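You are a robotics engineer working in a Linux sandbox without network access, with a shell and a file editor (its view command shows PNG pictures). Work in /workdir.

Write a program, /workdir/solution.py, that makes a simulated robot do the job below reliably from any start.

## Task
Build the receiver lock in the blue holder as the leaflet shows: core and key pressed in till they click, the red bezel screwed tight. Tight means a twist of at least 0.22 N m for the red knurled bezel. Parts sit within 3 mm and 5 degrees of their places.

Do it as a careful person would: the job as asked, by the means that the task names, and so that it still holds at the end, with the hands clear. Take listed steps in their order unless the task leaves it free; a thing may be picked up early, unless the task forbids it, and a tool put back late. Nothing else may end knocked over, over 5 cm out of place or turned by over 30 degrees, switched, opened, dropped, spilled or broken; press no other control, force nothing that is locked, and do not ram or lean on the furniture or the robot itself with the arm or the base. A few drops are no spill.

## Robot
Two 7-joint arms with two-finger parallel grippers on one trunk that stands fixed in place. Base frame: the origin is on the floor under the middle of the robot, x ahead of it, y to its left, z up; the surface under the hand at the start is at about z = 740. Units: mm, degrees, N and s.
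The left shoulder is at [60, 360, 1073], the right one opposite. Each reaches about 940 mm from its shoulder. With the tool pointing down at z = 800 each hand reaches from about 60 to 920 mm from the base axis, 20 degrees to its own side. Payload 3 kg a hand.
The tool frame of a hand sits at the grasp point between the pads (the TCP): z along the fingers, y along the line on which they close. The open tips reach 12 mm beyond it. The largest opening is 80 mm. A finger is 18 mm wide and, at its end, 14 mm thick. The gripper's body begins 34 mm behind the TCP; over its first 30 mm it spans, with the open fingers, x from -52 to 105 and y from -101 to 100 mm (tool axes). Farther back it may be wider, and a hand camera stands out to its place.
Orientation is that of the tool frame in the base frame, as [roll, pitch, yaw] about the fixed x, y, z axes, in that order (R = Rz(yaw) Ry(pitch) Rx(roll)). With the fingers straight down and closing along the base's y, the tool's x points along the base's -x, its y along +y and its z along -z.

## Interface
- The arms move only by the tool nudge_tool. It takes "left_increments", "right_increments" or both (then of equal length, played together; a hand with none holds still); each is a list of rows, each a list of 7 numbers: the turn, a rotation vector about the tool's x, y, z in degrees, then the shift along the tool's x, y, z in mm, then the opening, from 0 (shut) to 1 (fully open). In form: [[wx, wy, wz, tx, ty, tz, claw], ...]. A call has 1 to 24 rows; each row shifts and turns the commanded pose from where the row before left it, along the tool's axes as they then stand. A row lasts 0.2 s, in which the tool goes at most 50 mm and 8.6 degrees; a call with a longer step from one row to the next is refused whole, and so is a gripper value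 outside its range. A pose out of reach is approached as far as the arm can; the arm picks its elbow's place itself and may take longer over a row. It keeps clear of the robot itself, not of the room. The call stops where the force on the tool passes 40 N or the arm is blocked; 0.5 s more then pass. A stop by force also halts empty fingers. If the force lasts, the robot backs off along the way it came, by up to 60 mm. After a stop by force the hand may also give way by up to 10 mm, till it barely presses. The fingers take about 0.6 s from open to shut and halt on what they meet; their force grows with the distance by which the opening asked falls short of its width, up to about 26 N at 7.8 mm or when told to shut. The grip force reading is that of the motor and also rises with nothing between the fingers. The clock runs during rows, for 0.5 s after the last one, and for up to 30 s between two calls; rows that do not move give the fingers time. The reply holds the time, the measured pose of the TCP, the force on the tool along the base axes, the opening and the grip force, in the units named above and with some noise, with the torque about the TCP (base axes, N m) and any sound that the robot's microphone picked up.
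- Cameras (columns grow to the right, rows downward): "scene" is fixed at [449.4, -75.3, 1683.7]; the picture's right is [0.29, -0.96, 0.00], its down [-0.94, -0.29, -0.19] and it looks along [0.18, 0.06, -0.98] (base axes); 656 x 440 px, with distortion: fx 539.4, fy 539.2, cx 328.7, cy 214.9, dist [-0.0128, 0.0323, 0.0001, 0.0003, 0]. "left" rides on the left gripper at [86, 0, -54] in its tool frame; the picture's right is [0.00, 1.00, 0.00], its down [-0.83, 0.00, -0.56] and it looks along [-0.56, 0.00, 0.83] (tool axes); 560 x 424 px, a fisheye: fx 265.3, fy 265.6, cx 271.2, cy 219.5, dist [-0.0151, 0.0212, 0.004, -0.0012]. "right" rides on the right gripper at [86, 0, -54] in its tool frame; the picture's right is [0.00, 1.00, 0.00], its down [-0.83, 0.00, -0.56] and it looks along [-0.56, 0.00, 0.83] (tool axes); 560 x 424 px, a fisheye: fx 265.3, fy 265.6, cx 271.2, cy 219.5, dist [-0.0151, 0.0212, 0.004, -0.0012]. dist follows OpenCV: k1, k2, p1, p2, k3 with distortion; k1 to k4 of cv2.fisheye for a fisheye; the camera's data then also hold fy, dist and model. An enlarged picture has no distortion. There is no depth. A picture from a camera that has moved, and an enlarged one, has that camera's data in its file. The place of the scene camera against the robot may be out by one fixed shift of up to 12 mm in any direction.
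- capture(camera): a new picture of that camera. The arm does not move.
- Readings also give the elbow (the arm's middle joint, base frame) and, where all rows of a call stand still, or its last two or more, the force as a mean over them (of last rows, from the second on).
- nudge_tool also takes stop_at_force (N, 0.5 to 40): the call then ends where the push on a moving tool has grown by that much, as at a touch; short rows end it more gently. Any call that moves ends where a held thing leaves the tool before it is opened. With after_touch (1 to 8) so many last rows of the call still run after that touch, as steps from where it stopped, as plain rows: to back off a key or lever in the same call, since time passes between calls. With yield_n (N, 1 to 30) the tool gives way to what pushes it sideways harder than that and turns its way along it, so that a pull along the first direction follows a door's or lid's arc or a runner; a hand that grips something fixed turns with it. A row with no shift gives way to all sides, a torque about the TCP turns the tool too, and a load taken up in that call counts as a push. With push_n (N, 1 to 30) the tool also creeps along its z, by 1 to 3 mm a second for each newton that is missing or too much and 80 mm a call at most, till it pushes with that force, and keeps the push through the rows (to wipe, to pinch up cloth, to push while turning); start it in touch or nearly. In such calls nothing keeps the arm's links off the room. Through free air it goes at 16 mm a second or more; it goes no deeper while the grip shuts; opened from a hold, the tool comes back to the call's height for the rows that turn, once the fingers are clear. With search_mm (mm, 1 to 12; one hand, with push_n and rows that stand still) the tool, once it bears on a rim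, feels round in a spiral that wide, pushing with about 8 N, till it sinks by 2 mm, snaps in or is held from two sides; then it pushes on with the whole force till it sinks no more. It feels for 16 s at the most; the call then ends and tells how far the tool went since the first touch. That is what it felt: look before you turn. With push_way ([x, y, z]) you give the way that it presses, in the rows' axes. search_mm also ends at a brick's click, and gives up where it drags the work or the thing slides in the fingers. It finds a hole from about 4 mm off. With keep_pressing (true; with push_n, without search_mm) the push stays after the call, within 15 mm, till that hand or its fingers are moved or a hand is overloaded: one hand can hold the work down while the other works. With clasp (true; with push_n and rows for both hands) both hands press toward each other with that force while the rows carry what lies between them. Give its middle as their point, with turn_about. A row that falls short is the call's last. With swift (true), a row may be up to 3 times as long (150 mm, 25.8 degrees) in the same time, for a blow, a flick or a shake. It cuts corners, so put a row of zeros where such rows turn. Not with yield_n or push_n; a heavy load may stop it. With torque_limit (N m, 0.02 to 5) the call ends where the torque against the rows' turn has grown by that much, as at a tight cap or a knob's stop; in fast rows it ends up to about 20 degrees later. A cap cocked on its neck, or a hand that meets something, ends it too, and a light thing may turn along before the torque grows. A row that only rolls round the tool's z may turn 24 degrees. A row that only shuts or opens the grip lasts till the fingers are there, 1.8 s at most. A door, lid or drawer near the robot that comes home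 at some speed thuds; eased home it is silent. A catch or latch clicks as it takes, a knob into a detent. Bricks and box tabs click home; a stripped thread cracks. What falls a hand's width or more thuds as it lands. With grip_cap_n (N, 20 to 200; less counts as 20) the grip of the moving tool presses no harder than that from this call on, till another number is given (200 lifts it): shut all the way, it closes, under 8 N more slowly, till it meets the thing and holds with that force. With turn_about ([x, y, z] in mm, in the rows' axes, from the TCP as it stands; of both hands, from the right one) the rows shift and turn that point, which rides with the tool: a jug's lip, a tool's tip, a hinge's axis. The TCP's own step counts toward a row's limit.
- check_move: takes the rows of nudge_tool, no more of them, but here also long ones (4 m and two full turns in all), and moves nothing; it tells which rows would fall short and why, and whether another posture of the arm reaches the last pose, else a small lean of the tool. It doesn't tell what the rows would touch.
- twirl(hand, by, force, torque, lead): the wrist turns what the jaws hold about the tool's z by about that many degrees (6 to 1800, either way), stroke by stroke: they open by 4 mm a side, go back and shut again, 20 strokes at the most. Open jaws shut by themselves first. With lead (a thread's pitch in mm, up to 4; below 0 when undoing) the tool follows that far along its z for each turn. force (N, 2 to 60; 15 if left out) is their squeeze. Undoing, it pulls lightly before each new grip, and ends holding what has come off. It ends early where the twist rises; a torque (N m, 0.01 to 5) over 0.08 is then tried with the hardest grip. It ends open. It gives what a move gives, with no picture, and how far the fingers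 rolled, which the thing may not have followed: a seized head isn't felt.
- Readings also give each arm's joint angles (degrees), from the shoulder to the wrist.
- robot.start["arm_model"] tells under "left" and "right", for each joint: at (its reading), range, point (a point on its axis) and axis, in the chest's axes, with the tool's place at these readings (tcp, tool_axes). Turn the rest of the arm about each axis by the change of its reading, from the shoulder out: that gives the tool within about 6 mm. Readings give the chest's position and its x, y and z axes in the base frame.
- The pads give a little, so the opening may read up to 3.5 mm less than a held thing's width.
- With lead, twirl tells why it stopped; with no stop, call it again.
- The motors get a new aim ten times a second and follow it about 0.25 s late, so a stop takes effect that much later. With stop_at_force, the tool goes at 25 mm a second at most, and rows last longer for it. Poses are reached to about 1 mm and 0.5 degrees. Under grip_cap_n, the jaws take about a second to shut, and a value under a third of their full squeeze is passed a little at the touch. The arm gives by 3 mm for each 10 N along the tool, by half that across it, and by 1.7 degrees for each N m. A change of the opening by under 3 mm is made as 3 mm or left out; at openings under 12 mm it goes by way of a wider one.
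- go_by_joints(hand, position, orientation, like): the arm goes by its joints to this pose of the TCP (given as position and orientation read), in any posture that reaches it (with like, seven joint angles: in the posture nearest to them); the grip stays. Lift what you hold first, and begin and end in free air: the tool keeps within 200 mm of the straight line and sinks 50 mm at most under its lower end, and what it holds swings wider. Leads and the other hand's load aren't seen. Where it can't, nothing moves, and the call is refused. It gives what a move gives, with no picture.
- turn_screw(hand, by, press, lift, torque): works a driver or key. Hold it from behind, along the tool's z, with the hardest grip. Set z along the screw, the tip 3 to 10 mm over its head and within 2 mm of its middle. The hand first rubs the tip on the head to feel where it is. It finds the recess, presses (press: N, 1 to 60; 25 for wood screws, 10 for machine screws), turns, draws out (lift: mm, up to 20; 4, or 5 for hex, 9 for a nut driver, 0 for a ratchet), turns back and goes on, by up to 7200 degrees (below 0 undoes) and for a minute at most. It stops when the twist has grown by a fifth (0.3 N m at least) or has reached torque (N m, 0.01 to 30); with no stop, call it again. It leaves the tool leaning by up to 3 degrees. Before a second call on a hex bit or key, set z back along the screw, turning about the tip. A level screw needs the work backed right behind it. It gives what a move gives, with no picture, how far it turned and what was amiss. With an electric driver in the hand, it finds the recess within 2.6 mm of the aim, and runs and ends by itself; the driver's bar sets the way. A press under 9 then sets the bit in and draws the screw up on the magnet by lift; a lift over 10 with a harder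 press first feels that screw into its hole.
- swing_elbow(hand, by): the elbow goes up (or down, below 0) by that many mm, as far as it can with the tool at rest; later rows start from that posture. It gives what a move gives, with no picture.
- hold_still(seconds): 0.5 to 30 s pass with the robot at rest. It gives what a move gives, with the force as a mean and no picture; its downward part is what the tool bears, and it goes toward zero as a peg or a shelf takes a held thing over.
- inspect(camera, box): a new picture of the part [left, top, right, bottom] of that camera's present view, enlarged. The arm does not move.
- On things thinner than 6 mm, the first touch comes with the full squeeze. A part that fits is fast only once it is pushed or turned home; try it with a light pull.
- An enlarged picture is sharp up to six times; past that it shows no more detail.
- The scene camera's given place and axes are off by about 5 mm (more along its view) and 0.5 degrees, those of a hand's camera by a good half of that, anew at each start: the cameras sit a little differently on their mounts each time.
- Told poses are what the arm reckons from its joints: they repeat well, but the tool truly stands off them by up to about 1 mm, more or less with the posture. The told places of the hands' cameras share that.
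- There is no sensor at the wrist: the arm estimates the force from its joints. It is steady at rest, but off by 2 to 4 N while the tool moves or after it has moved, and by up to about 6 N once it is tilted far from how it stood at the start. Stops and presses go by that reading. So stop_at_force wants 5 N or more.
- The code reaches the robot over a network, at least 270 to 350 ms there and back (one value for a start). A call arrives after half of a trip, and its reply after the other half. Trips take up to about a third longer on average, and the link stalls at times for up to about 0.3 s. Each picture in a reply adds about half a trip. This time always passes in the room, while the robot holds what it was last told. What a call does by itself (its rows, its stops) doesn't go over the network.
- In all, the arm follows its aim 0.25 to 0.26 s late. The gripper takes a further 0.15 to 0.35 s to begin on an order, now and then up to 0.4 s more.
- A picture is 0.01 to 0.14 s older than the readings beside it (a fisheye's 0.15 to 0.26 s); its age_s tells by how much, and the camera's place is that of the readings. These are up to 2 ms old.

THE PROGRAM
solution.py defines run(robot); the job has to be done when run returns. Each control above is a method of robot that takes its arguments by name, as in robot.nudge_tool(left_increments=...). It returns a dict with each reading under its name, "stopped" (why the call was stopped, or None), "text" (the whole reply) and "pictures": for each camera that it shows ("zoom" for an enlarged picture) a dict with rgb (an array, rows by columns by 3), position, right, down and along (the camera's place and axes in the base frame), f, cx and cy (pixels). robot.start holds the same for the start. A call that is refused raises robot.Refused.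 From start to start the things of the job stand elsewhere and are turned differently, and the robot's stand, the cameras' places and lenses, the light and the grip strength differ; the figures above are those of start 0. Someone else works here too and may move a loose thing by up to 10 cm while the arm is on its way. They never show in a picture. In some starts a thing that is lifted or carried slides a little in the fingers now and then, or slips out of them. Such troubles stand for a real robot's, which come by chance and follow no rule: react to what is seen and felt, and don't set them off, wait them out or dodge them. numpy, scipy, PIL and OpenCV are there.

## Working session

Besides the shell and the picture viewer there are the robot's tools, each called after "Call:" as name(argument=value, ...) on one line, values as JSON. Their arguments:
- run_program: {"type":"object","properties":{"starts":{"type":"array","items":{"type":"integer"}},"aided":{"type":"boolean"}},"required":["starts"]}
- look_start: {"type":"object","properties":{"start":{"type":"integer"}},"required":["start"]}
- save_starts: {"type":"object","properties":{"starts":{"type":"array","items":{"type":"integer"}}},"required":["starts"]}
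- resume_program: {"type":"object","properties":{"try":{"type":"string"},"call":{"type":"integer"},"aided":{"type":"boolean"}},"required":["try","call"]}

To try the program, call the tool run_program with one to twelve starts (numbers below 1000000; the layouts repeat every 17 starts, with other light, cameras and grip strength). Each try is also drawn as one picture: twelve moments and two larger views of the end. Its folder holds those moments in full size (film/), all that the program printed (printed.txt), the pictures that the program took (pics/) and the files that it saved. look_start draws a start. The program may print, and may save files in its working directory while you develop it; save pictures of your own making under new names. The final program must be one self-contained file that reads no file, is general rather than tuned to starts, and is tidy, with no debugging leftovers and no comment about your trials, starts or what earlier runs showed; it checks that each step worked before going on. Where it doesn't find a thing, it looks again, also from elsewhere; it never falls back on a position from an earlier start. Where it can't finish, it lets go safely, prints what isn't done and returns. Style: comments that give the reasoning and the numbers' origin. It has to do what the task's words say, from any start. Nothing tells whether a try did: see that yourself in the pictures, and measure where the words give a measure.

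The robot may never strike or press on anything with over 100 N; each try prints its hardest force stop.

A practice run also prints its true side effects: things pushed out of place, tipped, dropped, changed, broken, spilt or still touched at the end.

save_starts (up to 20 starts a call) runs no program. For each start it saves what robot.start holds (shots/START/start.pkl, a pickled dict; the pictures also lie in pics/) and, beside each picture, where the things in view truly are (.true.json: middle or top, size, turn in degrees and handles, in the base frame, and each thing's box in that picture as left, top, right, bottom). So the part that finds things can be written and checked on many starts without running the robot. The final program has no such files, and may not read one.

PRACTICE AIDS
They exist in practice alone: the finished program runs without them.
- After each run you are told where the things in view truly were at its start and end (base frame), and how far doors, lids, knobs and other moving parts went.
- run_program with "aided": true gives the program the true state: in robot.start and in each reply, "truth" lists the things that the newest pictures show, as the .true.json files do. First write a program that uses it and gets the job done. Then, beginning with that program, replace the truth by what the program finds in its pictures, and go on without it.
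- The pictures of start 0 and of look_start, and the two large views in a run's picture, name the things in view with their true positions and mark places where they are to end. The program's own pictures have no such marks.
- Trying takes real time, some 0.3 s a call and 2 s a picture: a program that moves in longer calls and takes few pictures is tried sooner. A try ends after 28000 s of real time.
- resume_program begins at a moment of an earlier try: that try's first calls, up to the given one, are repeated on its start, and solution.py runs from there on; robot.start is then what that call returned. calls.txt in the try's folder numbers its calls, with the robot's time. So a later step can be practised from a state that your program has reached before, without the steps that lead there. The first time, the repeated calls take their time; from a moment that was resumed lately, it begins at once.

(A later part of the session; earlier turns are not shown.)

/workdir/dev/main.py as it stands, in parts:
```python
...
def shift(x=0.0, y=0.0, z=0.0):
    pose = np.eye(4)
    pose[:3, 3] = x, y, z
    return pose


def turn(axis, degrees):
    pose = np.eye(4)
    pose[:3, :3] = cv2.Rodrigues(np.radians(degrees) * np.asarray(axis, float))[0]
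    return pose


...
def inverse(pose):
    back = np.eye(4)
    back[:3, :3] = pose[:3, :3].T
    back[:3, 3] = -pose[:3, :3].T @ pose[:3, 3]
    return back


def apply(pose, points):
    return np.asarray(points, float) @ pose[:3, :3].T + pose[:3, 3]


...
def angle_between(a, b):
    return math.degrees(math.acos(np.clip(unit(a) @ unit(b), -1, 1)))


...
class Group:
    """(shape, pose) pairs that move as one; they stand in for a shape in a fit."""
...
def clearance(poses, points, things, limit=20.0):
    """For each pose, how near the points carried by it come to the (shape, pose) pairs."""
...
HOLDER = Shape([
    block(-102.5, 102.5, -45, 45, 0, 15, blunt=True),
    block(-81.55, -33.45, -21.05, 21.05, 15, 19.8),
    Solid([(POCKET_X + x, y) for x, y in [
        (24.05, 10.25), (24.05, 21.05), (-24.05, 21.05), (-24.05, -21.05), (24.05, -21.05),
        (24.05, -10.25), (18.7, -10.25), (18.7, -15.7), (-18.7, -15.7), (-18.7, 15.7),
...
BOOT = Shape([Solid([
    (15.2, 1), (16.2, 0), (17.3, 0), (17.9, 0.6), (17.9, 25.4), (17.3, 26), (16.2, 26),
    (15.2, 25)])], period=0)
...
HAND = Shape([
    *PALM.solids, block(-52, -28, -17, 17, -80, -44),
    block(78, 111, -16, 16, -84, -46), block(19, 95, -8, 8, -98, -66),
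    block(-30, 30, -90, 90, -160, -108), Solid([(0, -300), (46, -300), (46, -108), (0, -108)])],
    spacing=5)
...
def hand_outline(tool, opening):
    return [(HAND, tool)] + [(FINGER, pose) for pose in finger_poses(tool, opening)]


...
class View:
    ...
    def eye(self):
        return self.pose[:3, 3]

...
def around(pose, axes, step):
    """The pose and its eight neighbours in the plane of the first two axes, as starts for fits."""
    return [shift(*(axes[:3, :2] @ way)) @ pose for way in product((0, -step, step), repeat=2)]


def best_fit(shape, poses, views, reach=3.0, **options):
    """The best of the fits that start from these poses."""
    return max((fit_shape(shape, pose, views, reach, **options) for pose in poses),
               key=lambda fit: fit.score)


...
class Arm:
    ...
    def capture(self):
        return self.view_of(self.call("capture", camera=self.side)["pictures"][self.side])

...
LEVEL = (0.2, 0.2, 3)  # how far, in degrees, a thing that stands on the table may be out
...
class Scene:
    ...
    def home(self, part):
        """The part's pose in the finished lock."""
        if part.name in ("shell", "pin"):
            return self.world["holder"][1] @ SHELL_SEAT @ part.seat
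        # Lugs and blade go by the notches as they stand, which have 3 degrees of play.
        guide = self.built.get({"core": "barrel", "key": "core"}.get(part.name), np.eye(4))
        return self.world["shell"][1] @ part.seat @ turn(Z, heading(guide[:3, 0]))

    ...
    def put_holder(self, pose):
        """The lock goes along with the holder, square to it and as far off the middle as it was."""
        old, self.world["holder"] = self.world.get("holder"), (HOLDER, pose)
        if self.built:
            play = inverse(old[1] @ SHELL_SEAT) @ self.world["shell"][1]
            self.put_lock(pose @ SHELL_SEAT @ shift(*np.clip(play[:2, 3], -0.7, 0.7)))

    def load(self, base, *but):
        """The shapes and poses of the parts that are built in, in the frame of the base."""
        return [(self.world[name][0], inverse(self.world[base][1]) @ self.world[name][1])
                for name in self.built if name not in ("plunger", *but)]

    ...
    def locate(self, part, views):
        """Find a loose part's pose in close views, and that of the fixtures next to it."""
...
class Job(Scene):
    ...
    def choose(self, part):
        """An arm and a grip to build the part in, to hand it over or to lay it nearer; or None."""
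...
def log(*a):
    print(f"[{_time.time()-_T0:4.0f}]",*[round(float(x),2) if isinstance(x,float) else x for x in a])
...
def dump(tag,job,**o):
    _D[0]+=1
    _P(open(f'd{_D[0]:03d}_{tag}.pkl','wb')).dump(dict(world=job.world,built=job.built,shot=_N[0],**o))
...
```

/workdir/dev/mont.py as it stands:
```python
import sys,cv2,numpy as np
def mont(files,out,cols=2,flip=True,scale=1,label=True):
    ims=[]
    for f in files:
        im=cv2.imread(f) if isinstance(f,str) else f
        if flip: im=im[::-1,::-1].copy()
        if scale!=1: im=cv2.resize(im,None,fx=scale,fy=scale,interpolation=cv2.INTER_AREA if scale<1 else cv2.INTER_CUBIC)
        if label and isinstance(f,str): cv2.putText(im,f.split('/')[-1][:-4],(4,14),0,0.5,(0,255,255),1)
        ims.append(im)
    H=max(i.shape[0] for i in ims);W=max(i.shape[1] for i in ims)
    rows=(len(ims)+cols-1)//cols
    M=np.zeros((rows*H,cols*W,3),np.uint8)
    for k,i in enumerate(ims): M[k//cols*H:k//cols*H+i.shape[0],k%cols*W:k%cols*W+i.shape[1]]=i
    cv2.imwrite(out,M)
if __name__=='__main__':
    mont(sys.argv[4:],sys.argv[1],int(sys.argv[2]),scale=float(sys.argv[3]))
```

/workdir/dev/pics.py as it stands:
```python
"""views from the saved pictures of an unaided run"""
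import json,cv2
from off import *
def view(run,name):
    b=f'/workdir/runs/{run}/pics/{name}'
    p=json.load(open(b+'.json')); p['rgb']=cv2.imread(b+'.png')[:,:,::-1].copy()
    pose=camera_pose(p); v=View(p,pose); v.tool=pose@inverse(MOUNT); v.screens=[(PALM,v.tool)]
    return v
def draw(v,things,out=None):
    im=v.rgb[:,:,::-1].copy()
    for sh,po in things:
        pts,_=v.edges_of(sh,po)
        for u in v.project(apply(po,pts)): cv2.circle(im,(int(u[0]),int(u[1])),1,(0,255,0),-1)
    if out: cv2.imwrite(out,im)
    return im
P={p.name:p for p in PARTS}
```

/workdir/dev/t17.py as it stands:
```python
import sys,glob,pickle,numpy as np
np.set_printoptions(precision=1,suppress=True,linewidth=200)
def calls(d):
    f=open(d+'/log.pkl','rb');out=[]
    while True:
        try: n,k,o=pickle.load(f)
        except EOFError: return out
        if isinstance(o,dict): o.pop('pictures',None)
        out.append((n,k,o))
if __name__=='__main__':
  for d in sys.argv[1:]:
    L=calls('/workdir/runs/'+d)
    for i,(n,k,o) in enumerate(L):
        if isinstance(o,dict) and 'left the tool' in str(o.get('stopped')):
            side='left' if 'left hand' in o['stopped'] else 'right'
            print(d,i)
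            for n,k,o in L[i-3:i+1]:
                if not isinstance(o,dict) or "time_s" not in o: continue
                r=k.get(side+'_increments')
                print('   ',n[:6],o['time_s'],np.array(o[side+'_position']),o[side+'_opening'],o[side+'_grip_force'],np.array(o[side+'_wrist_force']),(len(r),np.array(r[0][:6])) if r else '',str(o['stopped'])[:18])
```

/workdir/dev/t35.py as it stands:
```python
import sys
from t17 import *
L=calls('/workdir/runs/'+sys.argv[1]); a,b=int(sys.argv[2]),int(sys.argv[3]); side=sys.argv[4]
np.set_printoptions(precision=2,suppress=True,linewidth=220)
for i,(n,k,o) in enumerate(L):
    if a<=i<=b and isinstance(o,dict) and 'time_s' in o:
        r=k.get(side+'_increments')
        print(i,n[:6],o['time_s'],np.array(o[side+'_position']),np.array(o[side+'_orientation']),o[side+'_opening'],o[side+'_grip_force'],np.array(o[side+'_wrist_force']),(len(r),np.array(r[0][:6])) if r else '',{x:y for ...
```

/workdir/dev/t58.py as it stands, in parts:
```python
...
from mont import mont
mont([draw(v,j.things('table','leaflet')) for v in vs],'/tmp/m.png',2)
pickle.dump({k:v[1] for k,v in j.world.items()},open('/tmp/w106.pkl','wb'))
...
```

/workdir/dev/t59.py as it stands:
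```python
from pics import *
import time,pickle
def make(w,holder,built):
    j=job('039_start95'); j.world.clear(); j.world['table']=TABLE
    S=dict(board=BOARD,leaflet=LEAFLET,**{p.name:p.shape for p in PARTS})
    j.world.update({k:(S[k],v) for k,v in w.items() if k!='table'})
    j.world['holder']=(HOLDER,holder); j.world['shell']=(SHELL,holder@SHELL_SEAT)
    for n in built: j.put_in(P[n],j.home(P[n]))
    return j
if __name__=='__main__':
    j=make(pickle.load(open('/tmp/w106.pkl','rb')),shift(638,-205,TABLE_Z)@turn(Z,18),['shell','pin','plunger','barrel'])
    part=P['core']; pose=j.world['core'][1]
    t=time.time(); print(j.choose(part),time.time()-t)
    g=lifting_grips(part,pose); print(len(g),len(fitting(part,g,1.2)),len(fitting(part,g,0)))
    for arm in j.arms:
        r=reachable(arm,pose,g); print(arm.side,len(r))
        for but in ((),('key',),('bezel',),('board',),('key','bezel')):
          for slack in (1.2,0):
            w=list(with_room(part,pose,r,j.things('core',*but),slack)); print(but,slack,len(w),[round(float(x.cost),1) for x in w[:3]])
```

```bash
cd /workdir/dev; python3 t35.py 022_start12 82 97 left 2>&1 | cut -c1-230; python3 t35.py 022_start12 92 97 right 2>&1 | cut -c1-230; grep -h "passed its limit" /workdir/runs/*/out.txt /workdir/runs/*/printed.txt | grep -v "^\[" | cut -c1-190 | sort | uniq -c
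```

```text
83 nudge_ 165.5 [539.6   0.5 889.8] [104.6 -69.3 -13.5] 15.4 33.9 [-5.4 -0.6 -0.3]  {} None
84 nudge_ 166.7 [539.6   0.4 889.6] [104.6 -69.3 -13.5] 15.4 34.2 [-3.9 -0.5 -0.5]  {} None
86 nudge_ 169.1 [539.6  -0.  889.5] [104.6 -69.3 -13.5] 15.4 34.2 [-4.5 -0.3 -0.8]  {'stop_at_force': 10} None
87 nudge_ 170.9 [539.5  -0.3 889.5] [104.6 -69.3 -13.5] 15.4 33.9 [-5.4 -0.5 -1.4]  {'stop_at_force': 10} None
88 nudge_ 172.5 [539.6  -0.2 889.8] [104.7 -69.3 -13.6] 15.4 33.7 [-5.3 -0.8 -2.5]  {'stop_at_force': 10} None
89 nudge_ 173.7 [539.4   0.5 889.9] [104.6 -69.3 -13.5] 15.4 34.1 [-6.3  0.4 -2.3]  {'stop_at_force': 10} None
90 nudge_ 175.1 [539.7   0.6 889.9] [104.5 -69.2 -13.4] 15.4 34.0 [-5.7  1.  -2.6]  {'stop_at_force': 10} None
91 nudge_ 176.7 [538.5  -0.5 890.5] [104.4 -69.3 -13.5] 15.4 33.2 [-7.4  1.2 -0.1]  {} None
92 nudge_ 178.3 [538.8   0.1 890.2] [104.4 -69.3 -13.5] 24.5 0.8 [-6.5  0.8 -0.5] (2, array([0., 0., 0., 0., 0., 0.])) {} None
93 nudge_ 179.8 [536.6  25.6 894.3] [106.3 -69.3 -15.4] 24.1 0.1 [-3.   3.8 -0.3] (3, array([  0. ,   0. ,   0. ,   0. ,   0. , -22.5])) {} stopped in row 3 (left hand): the forc
95 nudge_ 182.9 [535.2  62.4 897.6] [106.1 -69.3 -15.5] 24.1 0.1 [-4.7 -1.8 -0.1] (9, array([ 0.,  0.,  0., -0.,  0., -5.])) {'stop_at_force': 20} None
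92 nudge_ 178.3 [544.2 -13.7 906.1] [ 76.9  69.4 168.1] 15.4 34.3 [0.7 0.6 0.3]  {} None
93 nudge_ 179.8 [541.   -0.1 908.4] [ 75.9  69.3 166.9] 15.4 34.0 [-1.7 -2.7 -2. ]  {} stopped in row 3 (left hand): the forc
95 nudge_ 182.9 [540.    2.6 909.3] [ 75.7  69.3 166.9] 15.4 33.8 [-1.6  1.8 -2.3]  {'stop_at_force': 20} None
      1 pin: stopped in row 3 (left hand): the force on the tool passed its limit at 63 N (the readings are from after the stop) (hand on the other arm); the commanded pose is now the measured one
      1 plunger: stopped in row 3 (left hand): the force on the tool passed its limit at 47 N (the readings are from after the stop) (hand on the other arm); the commanded pose is now the measured o
      1 plunger: stopped in row 5 (left hand): the force on the tool passed its limit at 78 N (the readings are from after the stop); the commanded pose is now the measured one
```

```bash
cd /workdir/dev; cat > t62.py <<'E'
from t17 import calls
from off import *
import pickle,os
def pose(o,s):
    p=shift(*o[s+'_position']); p[:3,:3]=Rotation.from_euler('xyz',o[s+'_orientation'],degrees=True).as_matrix(); return p
out=[]
for d in sorted(glob.glob('/workdir/runs/0[23]*_start*')):
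    if not os.path.exists(d+'/log.pkl') or int(d.split('/')[-1][:3])<22: continue
    try: L=calls(d)
    except Exception as e: print(d,e); continue
    last=None
    for i,(n,k,o) in enumerate(L):
        if not isinstance(o,dict) or 'left_position' not in o or 'right_position' not in o: continue
        for s,t in (('left','right'),('right','left')):
            r=k.get(s+'_increments')
            if last and r and len(r)==3 and abs(r[0][5]+22.5)<0.1 and math.dist(last['left_position'],last['right_position'])<80:
                g,tk=pose(last,s),pose(last,t); rel=inverse(g)@tk
                out.append((d.split('/')[-1],s,rel,last[s+'_opening'],last[t+'_opening'],math.dist(o[t+'_position'],last[t+'_position']),o['stopped']))
        last=o
pickle.dump(out,open('/tmp/ho.pkl','wb'))
for n,s,rel,og,ot,drag,st in out:
    gaps=[clearance(inverse(rel)@shift(z=-b),HAND.skin,hand_outline(np.eye(4),ot),40)[0] for b in range(0,46,5)]
    print(n[-11:],s[0],rel[:3,3].round(),'x',rel[:3,0].round(1),'z',rel[:3,2].round(2),round(og),round(ot),'drag',round(drag,1),'gap',round(gaps[0]),round(min(gaps)),round(gaps[-1]),'STOP' if st else '')
E
python3 t62.py > /tmp/o.txt; wc -l /tmp/o.txt; awk '{for(i=1;i<=NF;i++) if($i=="drag" && $(i+1)>1.5) print}' /tmp/o.txt; echo; awk '{for(i=1;i<=NF;i++) if($i=="gap") print $(i+2), $0}' /tmp/o.txt | sort -n | head -30 | cut -d' ' -f2-
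```

```text
143 /tmp/o.txt
022_start12 l [18.  1. 12.] x [-1.  0.  0.] z [-0.01  0.   -1.  ] 24 15 drag 14.2 gap 33 33 40 STOP

022_start3 r [-29.  -0.   4.] x [ 0.2 -0.2 -1. ] z [0.98 0.   0.18] 20 14 drag 0.3 gap 8 2 2 
023_start17 l [-30.  -0.   2.] x [ 0.2 -0.3 -0.9] z [0.98 0.   0.19] 20 14 drag 0.3 gap 9 2 2 
022_start6 l [-28.   0.   3.] x [ 0.2  0.  -1. ] z [ 0.99 -0.01  0.17] 20 14 drag 0.2 gap 9 3 4 
022_start9 l [-29.  -0.   3.] x [ 0.2 -0.3 -1. ] z [0.99 0.02 0.17] 21 14 drag 0.1 gap 9 3 3 
038_start88 r [-29.   1.   3.] x [ 0.2 -0.3 -0.9] z [0.98 0.   0.17] 20 14 drag 0.2 gap 9 3 3 
030_start69 l [-13.  -2.  14.] x [-0.1  1.   0. ] z [ 0.98  0.05 -0.17] 32 6 drag 0.2 gap 4 4 13 
027_start50 l [26. -0.  6.] x [-0.   0.7  0.7] z [-1.  0. -0.] 28 19 drag 0.4 gap 5 5 36 
023_start33 l [26.  0.  7.] x [-0.   0.7  0.7] z [-1.  0. -0.] 27 18 drag 0.4 gap 6 6 36 
030_start66 l [25.  1. 12.] x [ 0.  -0.5 -0.9] z [-1.    0.   -0.01] 27 18 drag 0.2 gap 6 6 20 
039_start97 l [25.  0.  7.] x [-0.  -0.7 -0.7] z [-1.    0.01 -0.  ] 28 19 drag 0.2 gap 6 6 36 
027_start59 l [26. -0.  7.] x [-0.  -0.7  0.7] z [-1.    0.   -0.01] 28 18 drag 0.3 gap 7 7 38 
028_start53 l [-16.   0.   8.] x [-0. -1. -0.] z [ 0.98 -0.   -0.19] 28 18 drag 0.1 gap 7 7 15 
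028_start53 l [-31.   0.   2.] x [-0.3  0.   1. ] z [0.96 0.01 0.28] 20 14 drag 0.2 gap 8 7 29 
030_start69 l [26. -0.  8.] x [ 0.  -0.7 -0.7] z [-1.    0.01 -0.02] 20 14 drag 0.1 gap 7 7 38 
031_start72 l [-3. -1. 11.] x [-0.  1. -0.] z [ 0.93 -0.   -0.36] 32 6 drag 0.3 gap 7 7 25 
036_start87 l [-31.  -0.   1.] x [-0.3 -0.   1. ] z [0.96 0.01 0.28] 20 13 drag 0.1 gap 8 7 29 
038_start93 r [27. -1.  7.] x [-0.   0.7  0.7] z [-1.    0.   -0.03] 27 18 drag 0.1 gap 7 7 39 
023_start33 r [-30.  -1.   2.] x [ 0.1 -0.5 -0.9] z [0.99 0.   0.17] 20 14 drag 0.2 gap 8 8 16 
028_start63 l [26.  1.  7.] x [ 0.  -0.7 -0.7] z [-1.   -0.   -0.01] 28 19 drag 0.2 gap 8 8 38 
036_start86 l [-16.   1.   8.] x [ 0. -1.  0.] z [ 0.98  0.01 -0.21] 28 18 drag 0.3 gap 8 8 18 
038_start89 l [-26.  -0.   2.] x [-0.2 -0.   1. ] z [0.98 0.01 0.18] 20 14 drag 0.2 gap 8 8 33 
038_start91 r [-17.  -1.   9.] x [-0. -1.  0.] z [ 0.98 -0.   -0.19] 28 18 drag 0.3 gap 8 8 17 
022_start11 l [28.  0.  8.] x [ 0.   0.7 -0.7] z [-1.   -0.   -0.06] 20 14 drag 0.1 gap 9 9 40 
022_start2 l [-16.   1.  10.] x [-0. -1. -0.] z [ 0.98 -0.   -0.2 ] 28 18 drag 0.4 gap 9 9 19 
022_start2 l [-34.  -1.   2.] x [-0.3  0.   1. ] z [0.96 0.01 0.29] 20 13 drag 0.2 gap 10 9 30 
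023_start18 r [-28.   0.   4.] x [-0.2 -0.   1. ] z [0.98 0.   0.19] 20 14 drag 0.1 gap 9 9 35 
023_start22 r [-16.   0.  10.] x [-0.  1.  0.] z [ 0.98  0.   -0.21] 28 18 drag 0.3 gap 9 9 19 
026_start48 l [-26.  -0.   4.] x [-0.2 -0.   1. ] z [0.99 0.01 0.16] 20 13 drag 0.1 gap 9 9 36 
027_start47 l [-28.  -0.   3.] x [-0.2 -0.   1. ] z [ 0.98 -0.    0.19] 20 14 drag 0.1 gap 9 9 33 
027_start51 l [-17.   0.  11.] x [-0. -1. -0.] z [ 0.98 -0.01 -0.2 ] 28 18 drag 0.4 gap 9 9 18 
```

```bash
cd /workdir; cat > solution.py <<'E'
import cv2, numpy as np
def show(tag, r):
    print(tag, r['time_s'], r.get('stopped'), *[(s, r[s+'_position'], r[s+'_orientation'], r[s+'_opening'], r[s+'_grip_force'], r[s+'_wrist_force'], r[s+'_joint angles']) for s in ('left','right')], sep='\n  ')
def run(robot):
    show('start', robot.start)
    robot.capture(camera='scene'); robot.capture(camera='left'); robot.capture(camera='right')
    c = (robot.start['left_opening'] + 9) / 80
    r = robot.nudge_tool(left_increments=[[0,0,0,0,0,0,c]]*2); show('open', r)
    robot.inspect(camera='right', box=[190,130,360,300]); robot.inspect(camera='left', box=[190,130,360,300])
    r = robot.nudge_tool(left_increments=[[0,0,0,0,0,-22.5,c]]*2+[[0,0,0,0,0,0,c]]); show('back', r)
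    robot.capture(camera='scene'); robot.capture(camera='left'); robot.capture(camera='right')
    if not r['stopped']:
        r = robot.nudge_tool(left_increments=[[0,0,0,0,0,-35,c]]*2+[[0,0,0,0,0,0,c]]); show('back2', r)
        robot.capture(camera='scene')
E
```

```text
(no output)
```

Call:
resume_program(try="040_start103", call=180)

```text
start 103: the program ran to its end; ended at 410 s after 12 calls; force stops 0; side effects: shell plunger is still touched; picture: runs/041_start103/film.png
truly, at the start (base frame, mm): blue lock holder middle [700.0, -174.0, 756.0], turned 11.0 degrees; chrome lock shell middle [687.0, 294.0, 775.0], turned -112.0 degrees; long steel pin middle [789.0, 170.0, 765.0], turned 8.0 degrees; dark plunger middle [731.0, 300.0, 750.0], turned 9.0 degrees; brass barrel middle [743.0, 44.0, 762.0], turned -165.0 degrees; rubber boot middle [689.0, 217.0, 762.0], turned 47.0 degrees; black faced core middle [748.0, 191.0, 758.0], turned -103.0 degrees; red knurled bezel middle [636.0, 145.0, 756.0], turned -177.0 degrees; orange key middle [658.0, 73.0, 775.0], turned -84.0 degrees; receiver parts board middle [713.0, 154.0, 752.0], turned -84.0 degrees
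truly, at the end (base frame, mm): blue lock holder middle [700.0, -174.0, 756.0], turned 11.0 degrees; chrome lock shell middle [643.0, -184.0, 790.0], turned -169.0 degrees; long steel pin middle [695.0, -175.0, 771.0], turned -78.0 degrees; dark plunger middle [540.0, -5.0, 849.0], turned 142.0 degrees; brass barrel middle [743.0, 44.0, 762.0], turned -165.0 degrees; rubber boot middle [689.0, 217.0, 762.0], turned 47.0 degrees; black faced core middle [748.0, 191.0, 758.0], turned -103.0 degrees; red knurled bezel middle [636.0, 145.0, 756.0], turned -177.0 degrees; orange key middle [658.0, 73.0, 775.0], turned -84.0 degrees; receiver parts board middle [713.0, 154.0, 752.0], turned -84.0 degrees; receiver lock leaflet middle [955.0, -63.0, 873.0], turned -92.0 degrees
start
  400.5
  None
  ('left', [539.3, 0.7, 850.2], [-112.6, 28.2, 168.6], 18.5, 33.2, [-4.4, -1.5, -1.7], [20.0, 31.2, 3.7, 122.4, 100.8, 60.5, -92.8])
  ('right', [554.1, -11.4, 854.6], [132.5, -54.5, -149.6], 18.2, 32.8, [2.4, -2.2, 0.7], [18.3, 58.3, 4.0, 69.4, 39.1, 105.5, 8.6])
open
  403.7
  None
  ('left', [539.9, -0.2, 850.2], [-112.6, 28.1, 168.6], 27.5, 0.1, [-4.3, -2.8, -1.6], [20.1, 31.3, 3.7, 122.2, 100.8, 60.4, -92.7])
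  ('right', [554.2, -11.2, 854.8], [132.4, -54.4, -149.6], 18.2, 32.9, [2.0, -0.4, 0.1], [18.3, 58.3, 4.1, 69.3, 39.1, 105.5, 8.6])
back
  406.2
  None
  ('left', [539.9, 42.0, 865.5], [-112.6, 28.2, 168.6], 27.5, 0.1, [-5.1, -3.6, -1.4], [17.1, 27.4, 1.8, 126.1, 97.0, 63.4, -92.1])
  ('right', [554.2, -11.1, 854.7], [132.4, -54.4, -149.6], 18.2, 33.3, [2.7, -0.8, -1.2], [18.3, 58.3, 4.1, 69.3, 39.1, 105.5, 8.6])
back2
  409.2
  None
  ('left', [539.9, 107.5, 889.8], [-112.7, 28.2, 168.7], 27.5, 0.0, [-4.7, -1.7, -0.9], [12.4, 22.0, -1.7, 130.6, 90.2, 68.1, -90.8])
  ('right', [554.0, -10.8, 854.5], [132.4, -54.4, -149.6], 18.2, 32.9, [1.7, -1.6, -1.1], [18.3, 58.3, 4.1, 69.3, 39.1, 105.5, 8.6])
```

```bash
cd /workdir; cat > solution.py <<'E'
def show(tag, r):
    print(tag, r['time_s'], r.get('stopped'), *[(s, r[s+'_position'], r[s+'_orientation'], r[s+'_opening'], r[s+'_grip_force'], r[s+'_wrist_force'], r[s+'_joint angles']) for s in ('left','right')], sep='\n  ')
def run(robot):
    show('start', robot.start); print(robot.start['text'][:300])
    robot.capture(camera='scene'); robot.capture(camera='left'); robot.capture(camera='right')
E
sed -n 178,186p runs/040_start103/calls.txt; ls -la runs/041_start103 runs/040_start103
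```

```text
178 400.2 s nudge_tool
179 401.5 s nudge_tool
180 403.1 s nudge_tool
181 404.9 s nudge_tool
182 406.4 s nudge_tool
183 409.0 s nudge_tool
184 411.7 s nudge_tool
185 412.1 s inspect
186 416.8 s go_by_joints
runs/040_start103:
total 1496
drwxr-xr-x   4 agent agent    4096 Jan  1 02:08 .
drwxr-xr-x 158 agent agent    4096 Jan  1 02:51 ..
-rw-r--r--   1 agent agent   10374 Jan  1  1970 calls.txt
drwxr-xr-x   2 agent agent    4096 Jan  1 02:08 film
-rw-r--r--   1 agent agent 1367920 Jan  1  1970 film.png
drwxr-xr-x   2 agent agent   12288 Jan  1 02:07 pics
-rw-r--r--   1 agent agent     284 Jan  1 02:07 printed.txt
-rw-r--r--   1 agent agent  119110 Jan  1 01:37 solution.py

runs/041_start103:
total 1340
drwxr-xr-x   4 agent agent    4096 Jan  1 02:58 .
drwxr-xr-x 158 agent agent    4096 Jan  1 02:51 ..
-rw-r--r--   1 agent agent    4140 Jan  1  1970 calls.txt
drwxr-xr-x   2 agent agent    4096 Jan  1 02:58 film
-rw-r--r--   1 agent agent 1337925 Jan  1  1970 film.png
drwxr-xr-x   2 agent agent    4096 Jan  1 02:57 pics
-rw-r--r--   1 agent agent    1144 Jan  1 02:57 printed.txt
-rw-r--r--   1 agent agent     994 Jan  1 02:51 solution.py
```

Call:
resume_program(try="040_start103", call=183)

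```text
start 103: the program ran to its end; ended at 408 s after 3 calls; force stops 0; side effects: shell plunger is still touched; picture: runs/042_start103/film.png
truly, at the start (base frame, mm): blue lock holder middle [700.0, -174.0, 756.0], turned 11.0 degrees; chrome lock shell middle [687.0, 294.0, 775.0], turned -112.0 degrees; long steel pin middle [789.0, 170.0, 765.0], turned 8.0 degrees; dark plunger middle [731.0, 300.0, 750.0], turned 9.0 degrees; brass barrel middle [743.0, 44.0, 762.0], turned -165.0 degrees; rubber boot middle [689.0, 217.0, 762.0], turned 47.0 degrees; black faced core middle [748.0, 191.0, 758.0], turned -103.0 degrees; red knurled bezel middle [636.0, 145.0, 756.0], turned -177.0 degrees; orange key middle [658.0, 73.0, 775.0], turned -84.0 degrees; receiver parts board middle [713.0, 154.0, 752.0], turned -84.0 degrees
truly, at the end (base frame, mm): blue lock holder middle [700.0, -174.0, 756.0], turned 11.0 degrees; chrome lock shell middle [643.0, -184.0, 790.0], turned -169.0 degrees; long steel pin middle [695.0, -175.0, 771.0], turned -78.0 degrees; dark plunger middle [540.0, -5.0, 849.0], turned 142.0 degrees; brass barrel middle [743.0, 44.0, 762.0], turned -165.0 degrees; rubber boot middle [689.0, 217.0, 762.0], turned 47.0 degrees; black faced core middle [748.0, 191.0, 758.0], turned -103.0 degrees; red knurled bezel middle [636.0, 145.0, 756.0], turned -177.0 degrees; orange key middle [658.0, 73.0, 775.0], turned -84.0 degrees; receiver parts board middle [713.0, 154.0, 752.0], turned -84.0 degrees; receiver lock leaflet middle [955.0, -63.0, 873.0], turned -92.0 degrees
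start
  406.4
  None
  ('left', [539.8, 80.0, 879.2], [-112.6, 28.1, 168.6], 27.5, 0.1, [-5.0, -4.0, -1.6], [14.4, 24.2, -0.2, 128.9, 93.2, 66.1, -91.4])
  ('right', [554.1, -11.5, 854.5], [132.4, -54.4, -149.6], 18.2, 32.9, [1.6, -0.7, -0.1], [18.3, 58.3, 4.1, 69.3, 39.1, 105.5, 8.6])
time_s: 406.4
left_position: [539.8, 80.0, 879.2]
left_orientation: [-112.6, 28.1, 168.6]
left_wrist_force: [-5.0, -4.0, -1.6]
left_ft_torque: [-0.21, 0.15, 0.34]
left_opening: 27.5
left_grip_force: 0.1
left_joint angles: [14.4, 24.2, -0.2, 128.9, 93.2, 66.1, -91.4]
left_elbow: [258.2, 309.1, 1327.1
```

```bash
cd /workdir; cp dev/final_040.py solution.py; grep -n "log(" dev/p8_job.py | sed -n 1,30p | cut -c1-220; python3 - <<'E'
import glob,re
for f in sorted(glob.glob('/workdir/runs/03[689]_start*/out.txt')+glob.glob('/workdir/runs/02[78]_start*/out.txt')):
    L=open(f).read().split('\n')
    try: a=next(i for i,l in enumerate(L) if 'SAVED boot' in l); b=next(i for i,l in enumerate(L) if 'SAVED bezel' in l)
    except StopIteration: continue
    print(f[14:-8],' | '.join(re.sub(r'\s+',' ',l[7:70]) for l in L[a:b] if re.search(r'\] (down|advance|lowered|let|inserted|review)',l) )[:330])
E
```

```text
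77:        log("drawn", (arm.pose - start)[:3, 3], ways[free.argmax()][:3, 3], arm.force)
96:        log("at grip", (inverse(goal) @ arm.pose)[:3, 3], arm.force)
102:            log("closed", opening, arm.opening, arm.squeeze, arm.force)
127:        log("pick", part.name, arm.side, grip.cost, grip.opening, grip.pose[:3, 3], grip.pose[:3, 2])
145:        log("meet", plan[0][:3, 3], plan[0][:3, 2], plan[1].cost, (plan[0] @ held @ plan[1].pose)[:3, 2])
189:        log("set down", part.name, tool[:3, 3], tool[:3, 2], angle)
216:        log("seating", cost[0], lean)
248:        log("lined up", apply(arm.pose @ arm.held[1], 0 * Z) - self.seat(part)[:3, 3] - part.mouth * Z, turn_of(arm.pose @ inverse(seated)), arm.force)
266:        log("lowered", stop, arm.pose[:3, 3] - seated[:3, 3], arm.force)
270:            log("SEARCHED", arm.pose[:3, 3] - seated[:3, 3], arm.force, arm.readings["text"][-300:])
276:            log("down", arm.pose[:3, 3] - seated[:3, 3], arm.force)
280:                log("press", arm.pose[2, 3], arm.force, arm.clicks - clicks)
286:            log("pressed", arm.pose[:3, 3] - seated[:3, 3], arm.force)
324:        log("pushed", distance, (arm.pose - start)[:3, 3] @ way, arm.force)
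347:            log("twirl", torque, reply["fingers rolled"], reply["strokes"], arm.force, arm.opening)
377:        log("straightened", askew, arm.opening, arm.force)
387:        log("advance", off[:3, 3], angle_between(off[:3, 2], Z))
452:                if not isinstance(trouble, Trouble): log(__import__("traceback").format_exc())
453:                log("TROUBLE", truth(self.arms[0], part.name, True))
478:        log("=====", part.name, job.arms[0].readings["time_s"]); checkpoint(job, part.name)
027_start47 advance [ 105.22 -393.29 -34.26] 0.49 | advance [ 107.15 -393.43 -34.3 ] 0.43 | advance [ 106.39 -393.63 -34.44] 0.3 | advance [ 213.21 -145.29 -44.58] 0.74 | lowered 14 [ 0. -0.39 13.78] [-0.3 -0.6 1. ] | review 0.52 296.81 [-0.33 -0.35 -0.59] [-1.59 -0.73 -1.24] [0.5 | advance [-0.33 -0.35 -0.59] 1.75
027_start50 advance [-113.73 -193.33 -34.66] 0.19 | lowered 14 [ 0.44 -0.01 13.74] [-0.7 2. 0.4] | review 0.54 276.84 [-0.51 0.05 -1.16] [-0.26 -1.35 0.38] [0.5 | advance [-0.51 0.05 -1.16] 1.38
027_start51 advance [ 18.62 -396.14 -32.98] 0.46 | lowered 14 [-0.15 -0.36 16.03] [-1.5 -1.5 -0.6] | review 0.56 312.98 [0.59 0.46 0.07] [ 0.51 -1.14 0.21] [0.56,  | advance [0.59 0.46 0.07] 1.25
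027_start52 advance [121. 385. -37.36] 0.49 | lowered 14 [-0.15 0.83 15.89] [ 0.2 -0.4 -0.5] | review 0.52 313.89 [-0.19 0.6 -0.04] [0.63 0.52 2.5 ] [0.54,  | advance [-0.19 0.6 -0.04] 0.81
027_start55 advance [129.27 362.67 -35.72] 0.39 | lowered 14 [-0.21 -0.91 13.41] [-0.8 0.4 1.9] | review 0.55 283.8 [ 0.08 0.12 -1.07] [-0.46 1.56 -6.82] [0.54 | advance [ 0.08 0.12 -1.07] 1.62
027_start56 advance [-13.68 345.25 -34.75] 0.32 | lowered 14 [ 0.29 -0.03 13.8 ] [-0.5 -0.8 0.3] | review 0.57 305.75 [ 0.54 0.33 -0.57] [ 0.51 0.1 -0.48] [0.5 | advance [ 0.54 0.33 -0.57] 0.52
027_start58 advance [218.68 171.29 -37.65] 23.04 | lowered 14 [-0.11 -0.19 13.06] [-1.5 -1.3 1.5] | review 0.52 297.9 [ 0.32 0.52 -0.72] [2.18 0.18 2.87] [0.54, 0 | advance [ 0.32 0.52 -0.72] 2.19
027_start59 advance [-253.88 156.86 -35.78] 0.29 | advance [-254.15 157.13 -36.32] 0.13 | lowered 14 [-1.74 0.4 13.79] [-0.3 0.3 0.1] | review 0.49 282.03 [ 0.51 -0. -1.36] [-2.15 -1.71 0.11] [0.4 | advance [ 0.51 -0. -1.36] 2.74
028_start53 advance [555.82 76.65 -34.78] 23.37 | advance [176.84 208.36 -43.83] 0.22 | lowered 14 [ 0.62 -1.05 13.17] [1.1 0.4 0.4] | review 0.5 261.75 [-0.94 -0.48 -0.91] [-0.01 -0.09 -0.68] [0.53 | advance [-0.94 -0.48 -0.91] 0.09
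028_start54 advance [-264.42 140.94 -34.91] 0.31 | lowered 14 [ 0.57 -1.04 12.99] [-0.6 2.3 -1.1] | review 0.57 314.32 [ 0.12 0.07 -0.36] [-0.26 0.37 -3.05] [0.5 | advance [ 0.12 0.07 -0.36] 0.45
028_start57 advance [ 76.9 169.98 -39.25] 18.51 | lowered 14 [ 0.18 -0.67 13.28] [ 0.1 -0.1 1.5] | review 0.58 315.53 [ 0.08 -0.46 -0.13] [-1.12 -0.15 0.31] [0.5 | advance [ 0.08 -0.46 -0.13] 1.13
028_start60 advance [167.3 186.92 -36.13] 0.3 | lowered 14 [ 0.23 -0.48 12.99] [-0.3 0.8 0.1] | review 0.48 255.14 [ 0.51 -0.48 -1.31] [1.08 0.7 3.17] [0.55,  | advance [ 0.51 -0.48 -1.31] 1.28
028_start61 advance [-243.17 220.9 -34.67] 0.04 | lowered 14 [-0.68 0.51 14.21] [1.8 0.1 2. ] | review 0.47 264.04 [-0.38 0.97 -0.88] [0.03 0.24 2.26] [0.47,  | advance [-0.38 0.97 -0.88] 0.24
028_start63 advance [-236.82 371.71 -36.54] 22.71 | lowered 14 [ 0.08 0.54 13.28] [0.6 0.4 0.5] | review 0.54 270.73 [ 0.13 0.37 -1.16] [-1.24 0.45 1.73] [0.5 | advance [ 0.13 0.37 -1.16] 1.32
028_start64 advance [ 108.8 -391.42 -36.89] 0.25 | advance [ 113.72 -390.96 -35.19] 0.73 | advance [ 106.04 -330.24 -34.57] 0.35 | lowered 14 [ 0.15 0.06 13.5 ] [ 0.5 1.6 -0.4] | review 0.6 324.24 [-0.09 -0.09 -0.66] [-0.29 -0.44 -1.79] [0.6, | advance [-0.09 -0.09 -0.66] 0.52
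036_start82 advance [474.99 9.04 -37.23] 20.2 | advance [116.99 246. -43.47] 0.26 | lowered 14 [ 0.46 -0.09 13.14] [-0.9 0.9 0.5] | review 0.52 290.62 [-0.32 0.07 -0.58] [ 0.21 -0.84 2.94] [0.5 | advance [-0.32 0.07 -0.58] 0.87
036_start83 advance [377.48 135.06 -38.1 ] 20.27 | lowered 14 [ 0.13 -0.24 14.89] [ 0.6 -1.1 2. ] | review 0.57 288.24 [-0.29 -0.3 -0.55] [ 0.56 -0.37 0.59] [0.5 | advance [-0.29 -0.3 -0.55] 0.67
036_start84 advance [-115.44 -191.8 -35.38] 0.29 | lowered 14 [-0.24 -0.1 12.97] [-1.8 -0.2 -0.3] | review 0.56 280.76 [-0.03 0.38 -0.92] [-1.12 -0.24 2.05] [0.5 | advance [-0.03 0.38 -0.92] 1.15
036_start85 advance [ 22.85 -394.81 -35. ] 0.35 | lowered 14 [-0.13 0.61 14.71] [ 1.7 0. -1.5] | review 0.6 317.78 [ 0.16 -0.19 -0.34] [-0.55 -0.79 -1.54] [0.6, | advance [ 0.16 -0.19 -0.34] 0.96
036_start86 advance [118.48 385.98 -35.64] 0.26 | lowered 14 [-0.98 -0.59 13.33] [-0.6 -0.1 -1. ] | review 0.56 312.95 [-0.53 0.17 -0.7 ] [-0.09 1.98 0.02] [0.5 | advance [-0.53 0.17 -0.7 ] 1.98
036_start87 advance [554.01 77.91 -35.24] 23.64 | advance [606.98 36.77 -43.61] 0.34 | advance [176.56 208.04 -45.16] 0.56 | lowered 14 [-0.36 -0.16 13.58] [ 0. -0.1 1.7] | review 0.48 258.59 [ 0.33 -1.3 -1.29] [ 0.2 -0.36 2.76] [0.5 | advance [ 0.33 -1.3 -1.29] 0.41
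038_start88 advance [-263.38 142.18 -35.11] 0.25 | lowered 14 [-0.63 -0.92 13.73] [ 0.7 -1.8 2.5] | review 0.59 314.31 [-0.12 -0.1 -0.45] [-0.68 0.68 0.62] [0.5 | advance [-0.12 -0.1 -0.45] 0.96
038_start89 advance [157.13 408.8 -34.92] 0.45 | lowered 14 [-0.01 -0.02 12.96] [0.2 1.1 0.7] | review 0.53 293.05 [ 0.54 0.56 -0.51] [-0.36 -0.23 2.28] [0.5 | advance [ 0.54 0.56 -0.51] 0.43
038_start90 advance [-11.44 344.81 -34.78] 0.33 | lowered 14 [-0.35 -0.28 13.93] [-1. 0.6 -1.2] | review 0.59 302.75 [ 0.64 0.35 -0.42] [ 0.26 -0.02 -0.16] [0.5 | advance [ 0.64 0.35 -0.42] 0.26
038_start91 advance [ 75.55 170.93 -38.51] 18.66 | lowered 14 [ 0.8 0.36 13.12] [0.4 0.3 1.1] | review 0.54 322.83 [0.27 0.6 0.29] [-0.1 -0.4 1.4] [0.54, 0.4 | advance [0.27 0.6 0.29] 0.41
038_start92 advance [216.23 172.94 -37.9 ] 23.03 | lowered 14 [ 0.39 0.26 13.43] [-1.8 1.4 0.9] | review 0.44 310.88 [-0.81 -0.55 -0.21] [0.1 1.85 0.87] [0.43,  | advance [-0.81 -0.55 -0.21] 1.86
038_start93 advance [-253.3 161.42 -34.58] 0.59 | lowered 14 [-0.46 -0.49 13.79] [ 0.1 -1.8 1.6] | review 0.48 264.12 [ 1.28 1. -0.78] [ 0.93 -0.26 4.17] [0.5 | advance [ 1.28 1. -0.78] 0.96
039_start94 advance [169.79 184.09 -36.63] 0.6 | lowered 14 [ 0.34 -0.73 14.08] [ 0.6 0.8 -1.3] | review 0.51 249.17 [ 0.59 -0.35 -1.59] [1.44 1.07 2.52] [0.54,  | advance [ 0.59 -0.35 -1.59] 1.8
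039_start95 advance [-243.81 222.06 -35.22] 0.32 | lowered 14 [ 0.09 0.37 13.56] [ 0.3 -0.3 1.1] | review 0.55 309.15 [-0.09 0.17 -0.45] [-0.68 0.21 1.87] [0.5 | advance [-0.09 0.17 -0.45] 0.71
039_start96 advance [ 391.67 -218.64 -36.74] 0.18 | advance [313.62 20.38 -44.89] 0.33 | lowered 14 [-0.21 0.34 13.31] [0.7 0.4 0.2] | review 0.61 296.47 [ 0.27 -0.68 -0.56] [-0.13 -0.08 1.9 ] [0.6 | advance [ 0.27 -0.68 -0.56] 0.16
039_start97 advance [-237.18 370.96 -37.86] 22.77 | lowered 14 [ 0.4 -0.29 13.46] [ 0.2 -0.4 1.4] | review 0.54 291.87 [ 0.18 -0.23 -0.96] [-0.48 1.48 2.19] [0.5 | advance [ 0.18 -0.23 -0.96] 1.55
039_start98 advance [ 109.79 -392.84 -34.15] 0.57 | advance [ 218.44 -145.48 -43.75] 0.53 | lowered 14 [-0.98 0.73 14.89] [-1.5 -1.2 3.2] | review 0.59 322.58 [ 0.53 -0.17 -0.49] [-0.22 -1.94 -1.66] [0.6 | advance [ 0.53 -0.17 -0.49] 1.96
039_start99 advance [474.48 5.38 -39.78] 20.49 | advance [117.02 245.28 -44.31] 0.03 | lowered 14 [ 0.44 -0.45 14.85] [ 1.1 1.2 -0.5] | review 0.55 286.39 [-0.55 -0.38 -0.73] [ 0.21 -0.54 1.21] [0.5 | advance [-0.55 -0.38 -0.73] 0.58
```

```bash
cd /workdir/dev; sed -n '/^def lay/,/^class Finder/p;/^def settle/,/^$/p' p4_search.py | head -60; sed -n '/^class Finder/,$p' p4_search.py; cat > t63.py <<'E'
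from t59 import *
from mont import mont
run='040_start108'; ims=[]
for pair in (('319','321'),('329','331'),('339','341'),('358','360'),('373','375')):
    vs=[view(run,n+'_zoom') for n in pair]
    j=make(dict(board=shift(665,205,740)@turn(Z,-90),leaflet=shift(912,-11,740)),shift(622,-81,740)@turn(Z,-17),['shell','pin','plunger','barrel','core'])
    h=j.world['holder'][1]
    f=best_fit(Group([(HOLDER,np.eye(4)),*j.load('holder')]),around(h,h,5),vs,5,finest=0.4,trust=(LEVEL,6),screens=[(BOOT,j.home(P['boot'])@shift(z=21))])
    j.put_holder(f.pose); print(f.share,f.pose[:3,3])
    j.world['boot']=(BOOT,j.home(P['boot']))
    t=time.time()
    try: j.locate(P['boot'],vs)
    except Exception as e: print(e)
    off=inverse(j.home(P['boot']))@j.world['boot'][1]
    print(pair,LOG[-1][2],apply(off,BOOT.middle)-BOOT.middle,off[:3,2],angle_between(off[:3,2],Z),time.time()-t)
    ims+=[draw(v,[j.world['boot']]) for v in vs]
    if len(sys.argv)>1:
        c=j.choose(P['boot']); print(c and (c[0].side,c[1].cost,c[1].opening,c[1].pose))
mont(ims,'/tmp/m.png',4,scale=0.6)
E
python3 t63.py
```

```text
def settle(shape, pose, eye, ground):
    """The pose, moved along the line of sight till the shape rests on the ground."""
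    sight = unit(apply(pose, shape.middle) - eye)
    poses = np.array([shift(*(step * sight)) @ pose for step in np.arange(-45, 40, 1.5)])
    return poses[np.argmax(clearance(poses, shape.skin[::7], ground, limit=1) < 0)]

def lay(part, pose):
    """The pose, turned about the part's middle to the nearest lean at which the part can rest."""
    lean = angle_between(pose[:3, 2], Z)
    change = min((stance - lean for stance in part.stances), key=abs)
    level = unit(np.cross(Z, pose[:3, 2]))
    return about(apply(pose, part.shape.middle), turn(level, change)) @ pose


class Finder:
class Finder:
    """Looks for parts among the edges, in enlarged pictures, that no known thing accounts for."""

    CELL = 2.0

    def __init__(self, views, fixtures, mistakes):
        self.views, self.ground, self.mistakes = views, [TABLE, *fixtures], mistakes
        self.grid = table_grid(self.CELL, 16)  # about the height of a part's middle
        holders = [pose for shape, pose in fixtures if shape is HOLDER]
        printed = [(LABEL, pose) for pose in holders] + [f for f in fixtures if f[0] is LEAFLET]
        known = [*fixtures, *((PLATE, pose) for pose in holders)]
        self.plans = [self.stray_edges(view, printed, known) for view in views]

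    def cells(self, view, points):
        """Column and row of the grid's cells that lie in line with the points."""
        places = on_level(view.eye, points, self.grid[0, 0, 2]) - self.grid[0, 0]
        return np.clip(np.rint(places[:, :2] / self.CELL), 0,
                       np.array(self.grid.shape[1::-1]) - 1).astype(np.int32)

    def stray_edges(self, view, printed, known):
        """A plan of the edges' directions, less all print and the edges of known things."""
        tensor = gradient_tensor(view.rgb, 1.5)
        power = tensor[..., :1] + tensor[..., 2:]
        tensor *= np.clip(power / 3 - 0.3, 0, 1) / (power + 1e-6)  # all clear edges count alike
        tensor = cv2.GaussianBlur(tensor, (0, 0), 2)
        feet = on_level(view.eye, self.grid, TABLE_Z).reshape(-1, 3)
        free = view.shows(feet, printed).reshape(self.grid.shape[:2]).astype(np.uint8)
        for shape, pose in known:
            columns, rows = self.cells(view, apply(pose, view.edges_of(shape, pose)[0])).T
            free[rows, columns] = 0
        return sample(tensor, view.project(self.grid)) * cv2.erode(free, np.ones((4, 4)))[..., None]

    def spots(self):
        """Places where stray edges run in more than one direction, clearest first."""
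        bends = []
        for plan in self.plans:
            xx, xy, yy = cv2.split(cv2.GaussianBlur(plan, (0, 0), 9 / self.CELL))
            bends.append(xx + yy - np.hypot(xx - yy, 2 * xy))
        # A grey plunger on the grey table gives 0.09, the bare table under 0.01.
        return [self.grid[tuple(cell)] for cell in peaks(np.max(bends, axis=0), 6, 0.04)[:25]]

    def gaps(self, view, shape, pose):
        """How far each cell of the grid lies outside the shape's outline in the view."""
        outside = np.ones(self.grid.shape[:2], np.uint8)
        outline = cv2.convexHull(self.cells(view, apply(pose, shape.skin[::3])))
        cv2.fillConvexPoly(outside, outline, 0)
        return self.CELL * cv2.distanceTransform(outside, cv2.DIST_L2, 3)

    def strike_out(self, shape, pose):
        for view, plan in zip(self.views, self.plans):
            plan[self.gaps(view, shape, pose) < 4] = 0

    def best_view(self, point):
        """The number of the view that shows the point nearest to its middle."""
        return np.argmin([np.abs(view.project(point) / view.rgb.shape[1::-1] - 0.5).max()
                          + (not view.shows(point[None])[0]) for view in self.views])

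    def rate(self, part, pose):
        """A fit from this pose, and its merit: 0.35 to 0.75 for the right thing.

        Its edges are to be there, as stray ones; its colour is to be right; and no edges are to
        run on beyond its outline, as they do where it was fitted to a piece of something bigger.
        """
        shape, k = part.shape, self.best_view(apply(pose, part.shape.middle))
        view, density = self.views[k], self.plans[k][..., 0] + self.plans[k][..., 2]
        pose = fit_shape(shape, pose, [view], reach=max(4, shape.radius / 8), finest=2, slip=0.01,
                         trust=(10, 4), screens=self.ground[1:]).pose
        fit = fit_shape(shape, pose, [view], finest=0.5, slip=0.01, trust=(10, 2),
                        screens=self.ground[1:])
        skin = apply(fit.pose, shape.skin[::5])
        shown = view.shows(skin, self.ground[1:])
        if shown.mean() < 0.45:
            return -np.inf, fit.pose
        gaps = self.gaps(view, shape, fit.pose)
        colour = np.median(sample(view.rgb, view.project(skin[shown])[None])[0], axis=0)
        red, green, blue = np.log(colour / view.grey + 0.01)
        tint = np.array([(red + green + blue) / 3, min(red - green, 0.7), green - blue])
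        off_colour = (((tint - part.tint) / [0.5, 0.15, 0.15]) ** 2).sum()
        mistaken = sum(name == part.name and math.dist(place, apply(fit.pose, shape.middle)) < 15
                       for name, place in self.mistakes)
        merit = (fit.share - 0.15) * math.sqrt(fit.length / shape.radius / 10) - 0.04 * off_colour \
            + 0.5 * density[gaps <= 3].mean() - 0.5 * density[(gaps > 3) & (gaps < 9)].mean()
        return merit - 0.12 * mistaken, fit.pose

    def candidates(self, part, spots):
        """Merits and poses of the part at these spots."""
        shape, found = part.shape, []
        for spot in spots:
            view = self.views[self.best_view(spot)]
            if shape is PIN:  # its spots are its ends
                guesses = [lay(part, guess)
                           for guess in guess_poses(shape, view, spot, shape.radius, 4, (90, 90))]
            else:
                guesses = guess_poses(shape, view, spot, max(20, 0.7 * shape.radius), 3)
            found += [self.rate(part, settle(shape, guess, view.eye, self.ground))
                      for guess in guesses]
        return found

    def find(self, hints, least):
        """Poses by name, of the parts that show with at least that merit.

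        The hints map the parts that are wanted to their likely poses.
        """
        poses, options = {}, {}
        for part, likely in hints.items():
            options[part] = [self.rate(part, pose) for pose in likely]
            merit, pose = max(options[part], key=lambda entry: entry[0], default=(0, None))
            log("hint", part.name, merit)
            if merit > 0.33:
                poses[part.name] = pose
                self.strike_out(part.shape, pose)
                del options[part]
        spots = self.spots()
        for part in options:
            options[part] = sorted(options[part] + self.candidates(part, spots),
                                   key=lambda entry: -entry[0])

        def lead(part):
            """By how much the best place for the part beats the next."""
            places = [apply(pose, part.shape.middle) for _, pose in options[part]]
            return options[part][0][0] - max([0] + [
                merit for (merit, _), place in zip(options[part], places)
                if math.dist(place, places[0]) > 20])

        # The part that is surest gets its place first; a plunger, say, also fits the core's head.
        while options := {part: found for part, found in options.items()
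                          if found and found[0][0] > least}:
            part = max(options, key=lead)
            log("found", part.name, options[part][0][0], lead(part))
            poses[part.name] = pose = options.pop(part)[0][1]
            view = self.views[self.best_view(apply(pose, part.shape.middle))]
            gaps = self.gaps(view, part.shape, pose).T
            for other, found in options.items():
                found[:] = [(merit, pose) for merit, pose in found if gaps[tuple(
                    self.cells(view, apply(pose, [other.shape.middle]))[0])] > 4]
        return poses
0.5790686754277445 [626.28 -82.54 736.86]
the boot isn't where it was
('319', '321') 0.24130447350993012 [-0. -0.  0.] [-0. -0.  1.] 0.00011459665254114654 3.969923734664917
0.6030090941137586 [626.23 -82.57 735.64]
('329', '331') 0.2783676807897239 [ -1.22  -0.64 -13.09] [ 0.15 -0.06  0.99] 9.302673133985966 3.5112273693084717
0.7066495978613533 [624.93 -78.72 736.72]
('339', '341') 0.3602145640981789 [ -6.6   -2.61 -20.19] [0.68 0.08 0.73] 42.87394447215469 3.1482958793640137
0.5403693380770681 [621.46 -79.41 737.98]
('358', '360') 0.3019799441876266 [  0.63   0.43 -23.76] [ 0.21 -0.3   0.93] 21.453843948677793 3.495171070098877
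0.459242224885842 [626.8  -82.21 739.41]
('373', '375') 0.29463501841098255 [ -0.47  -1.5  -19.79] [0.03 0.11 0.99] 6.48339695950718 3.5831050872802734
```

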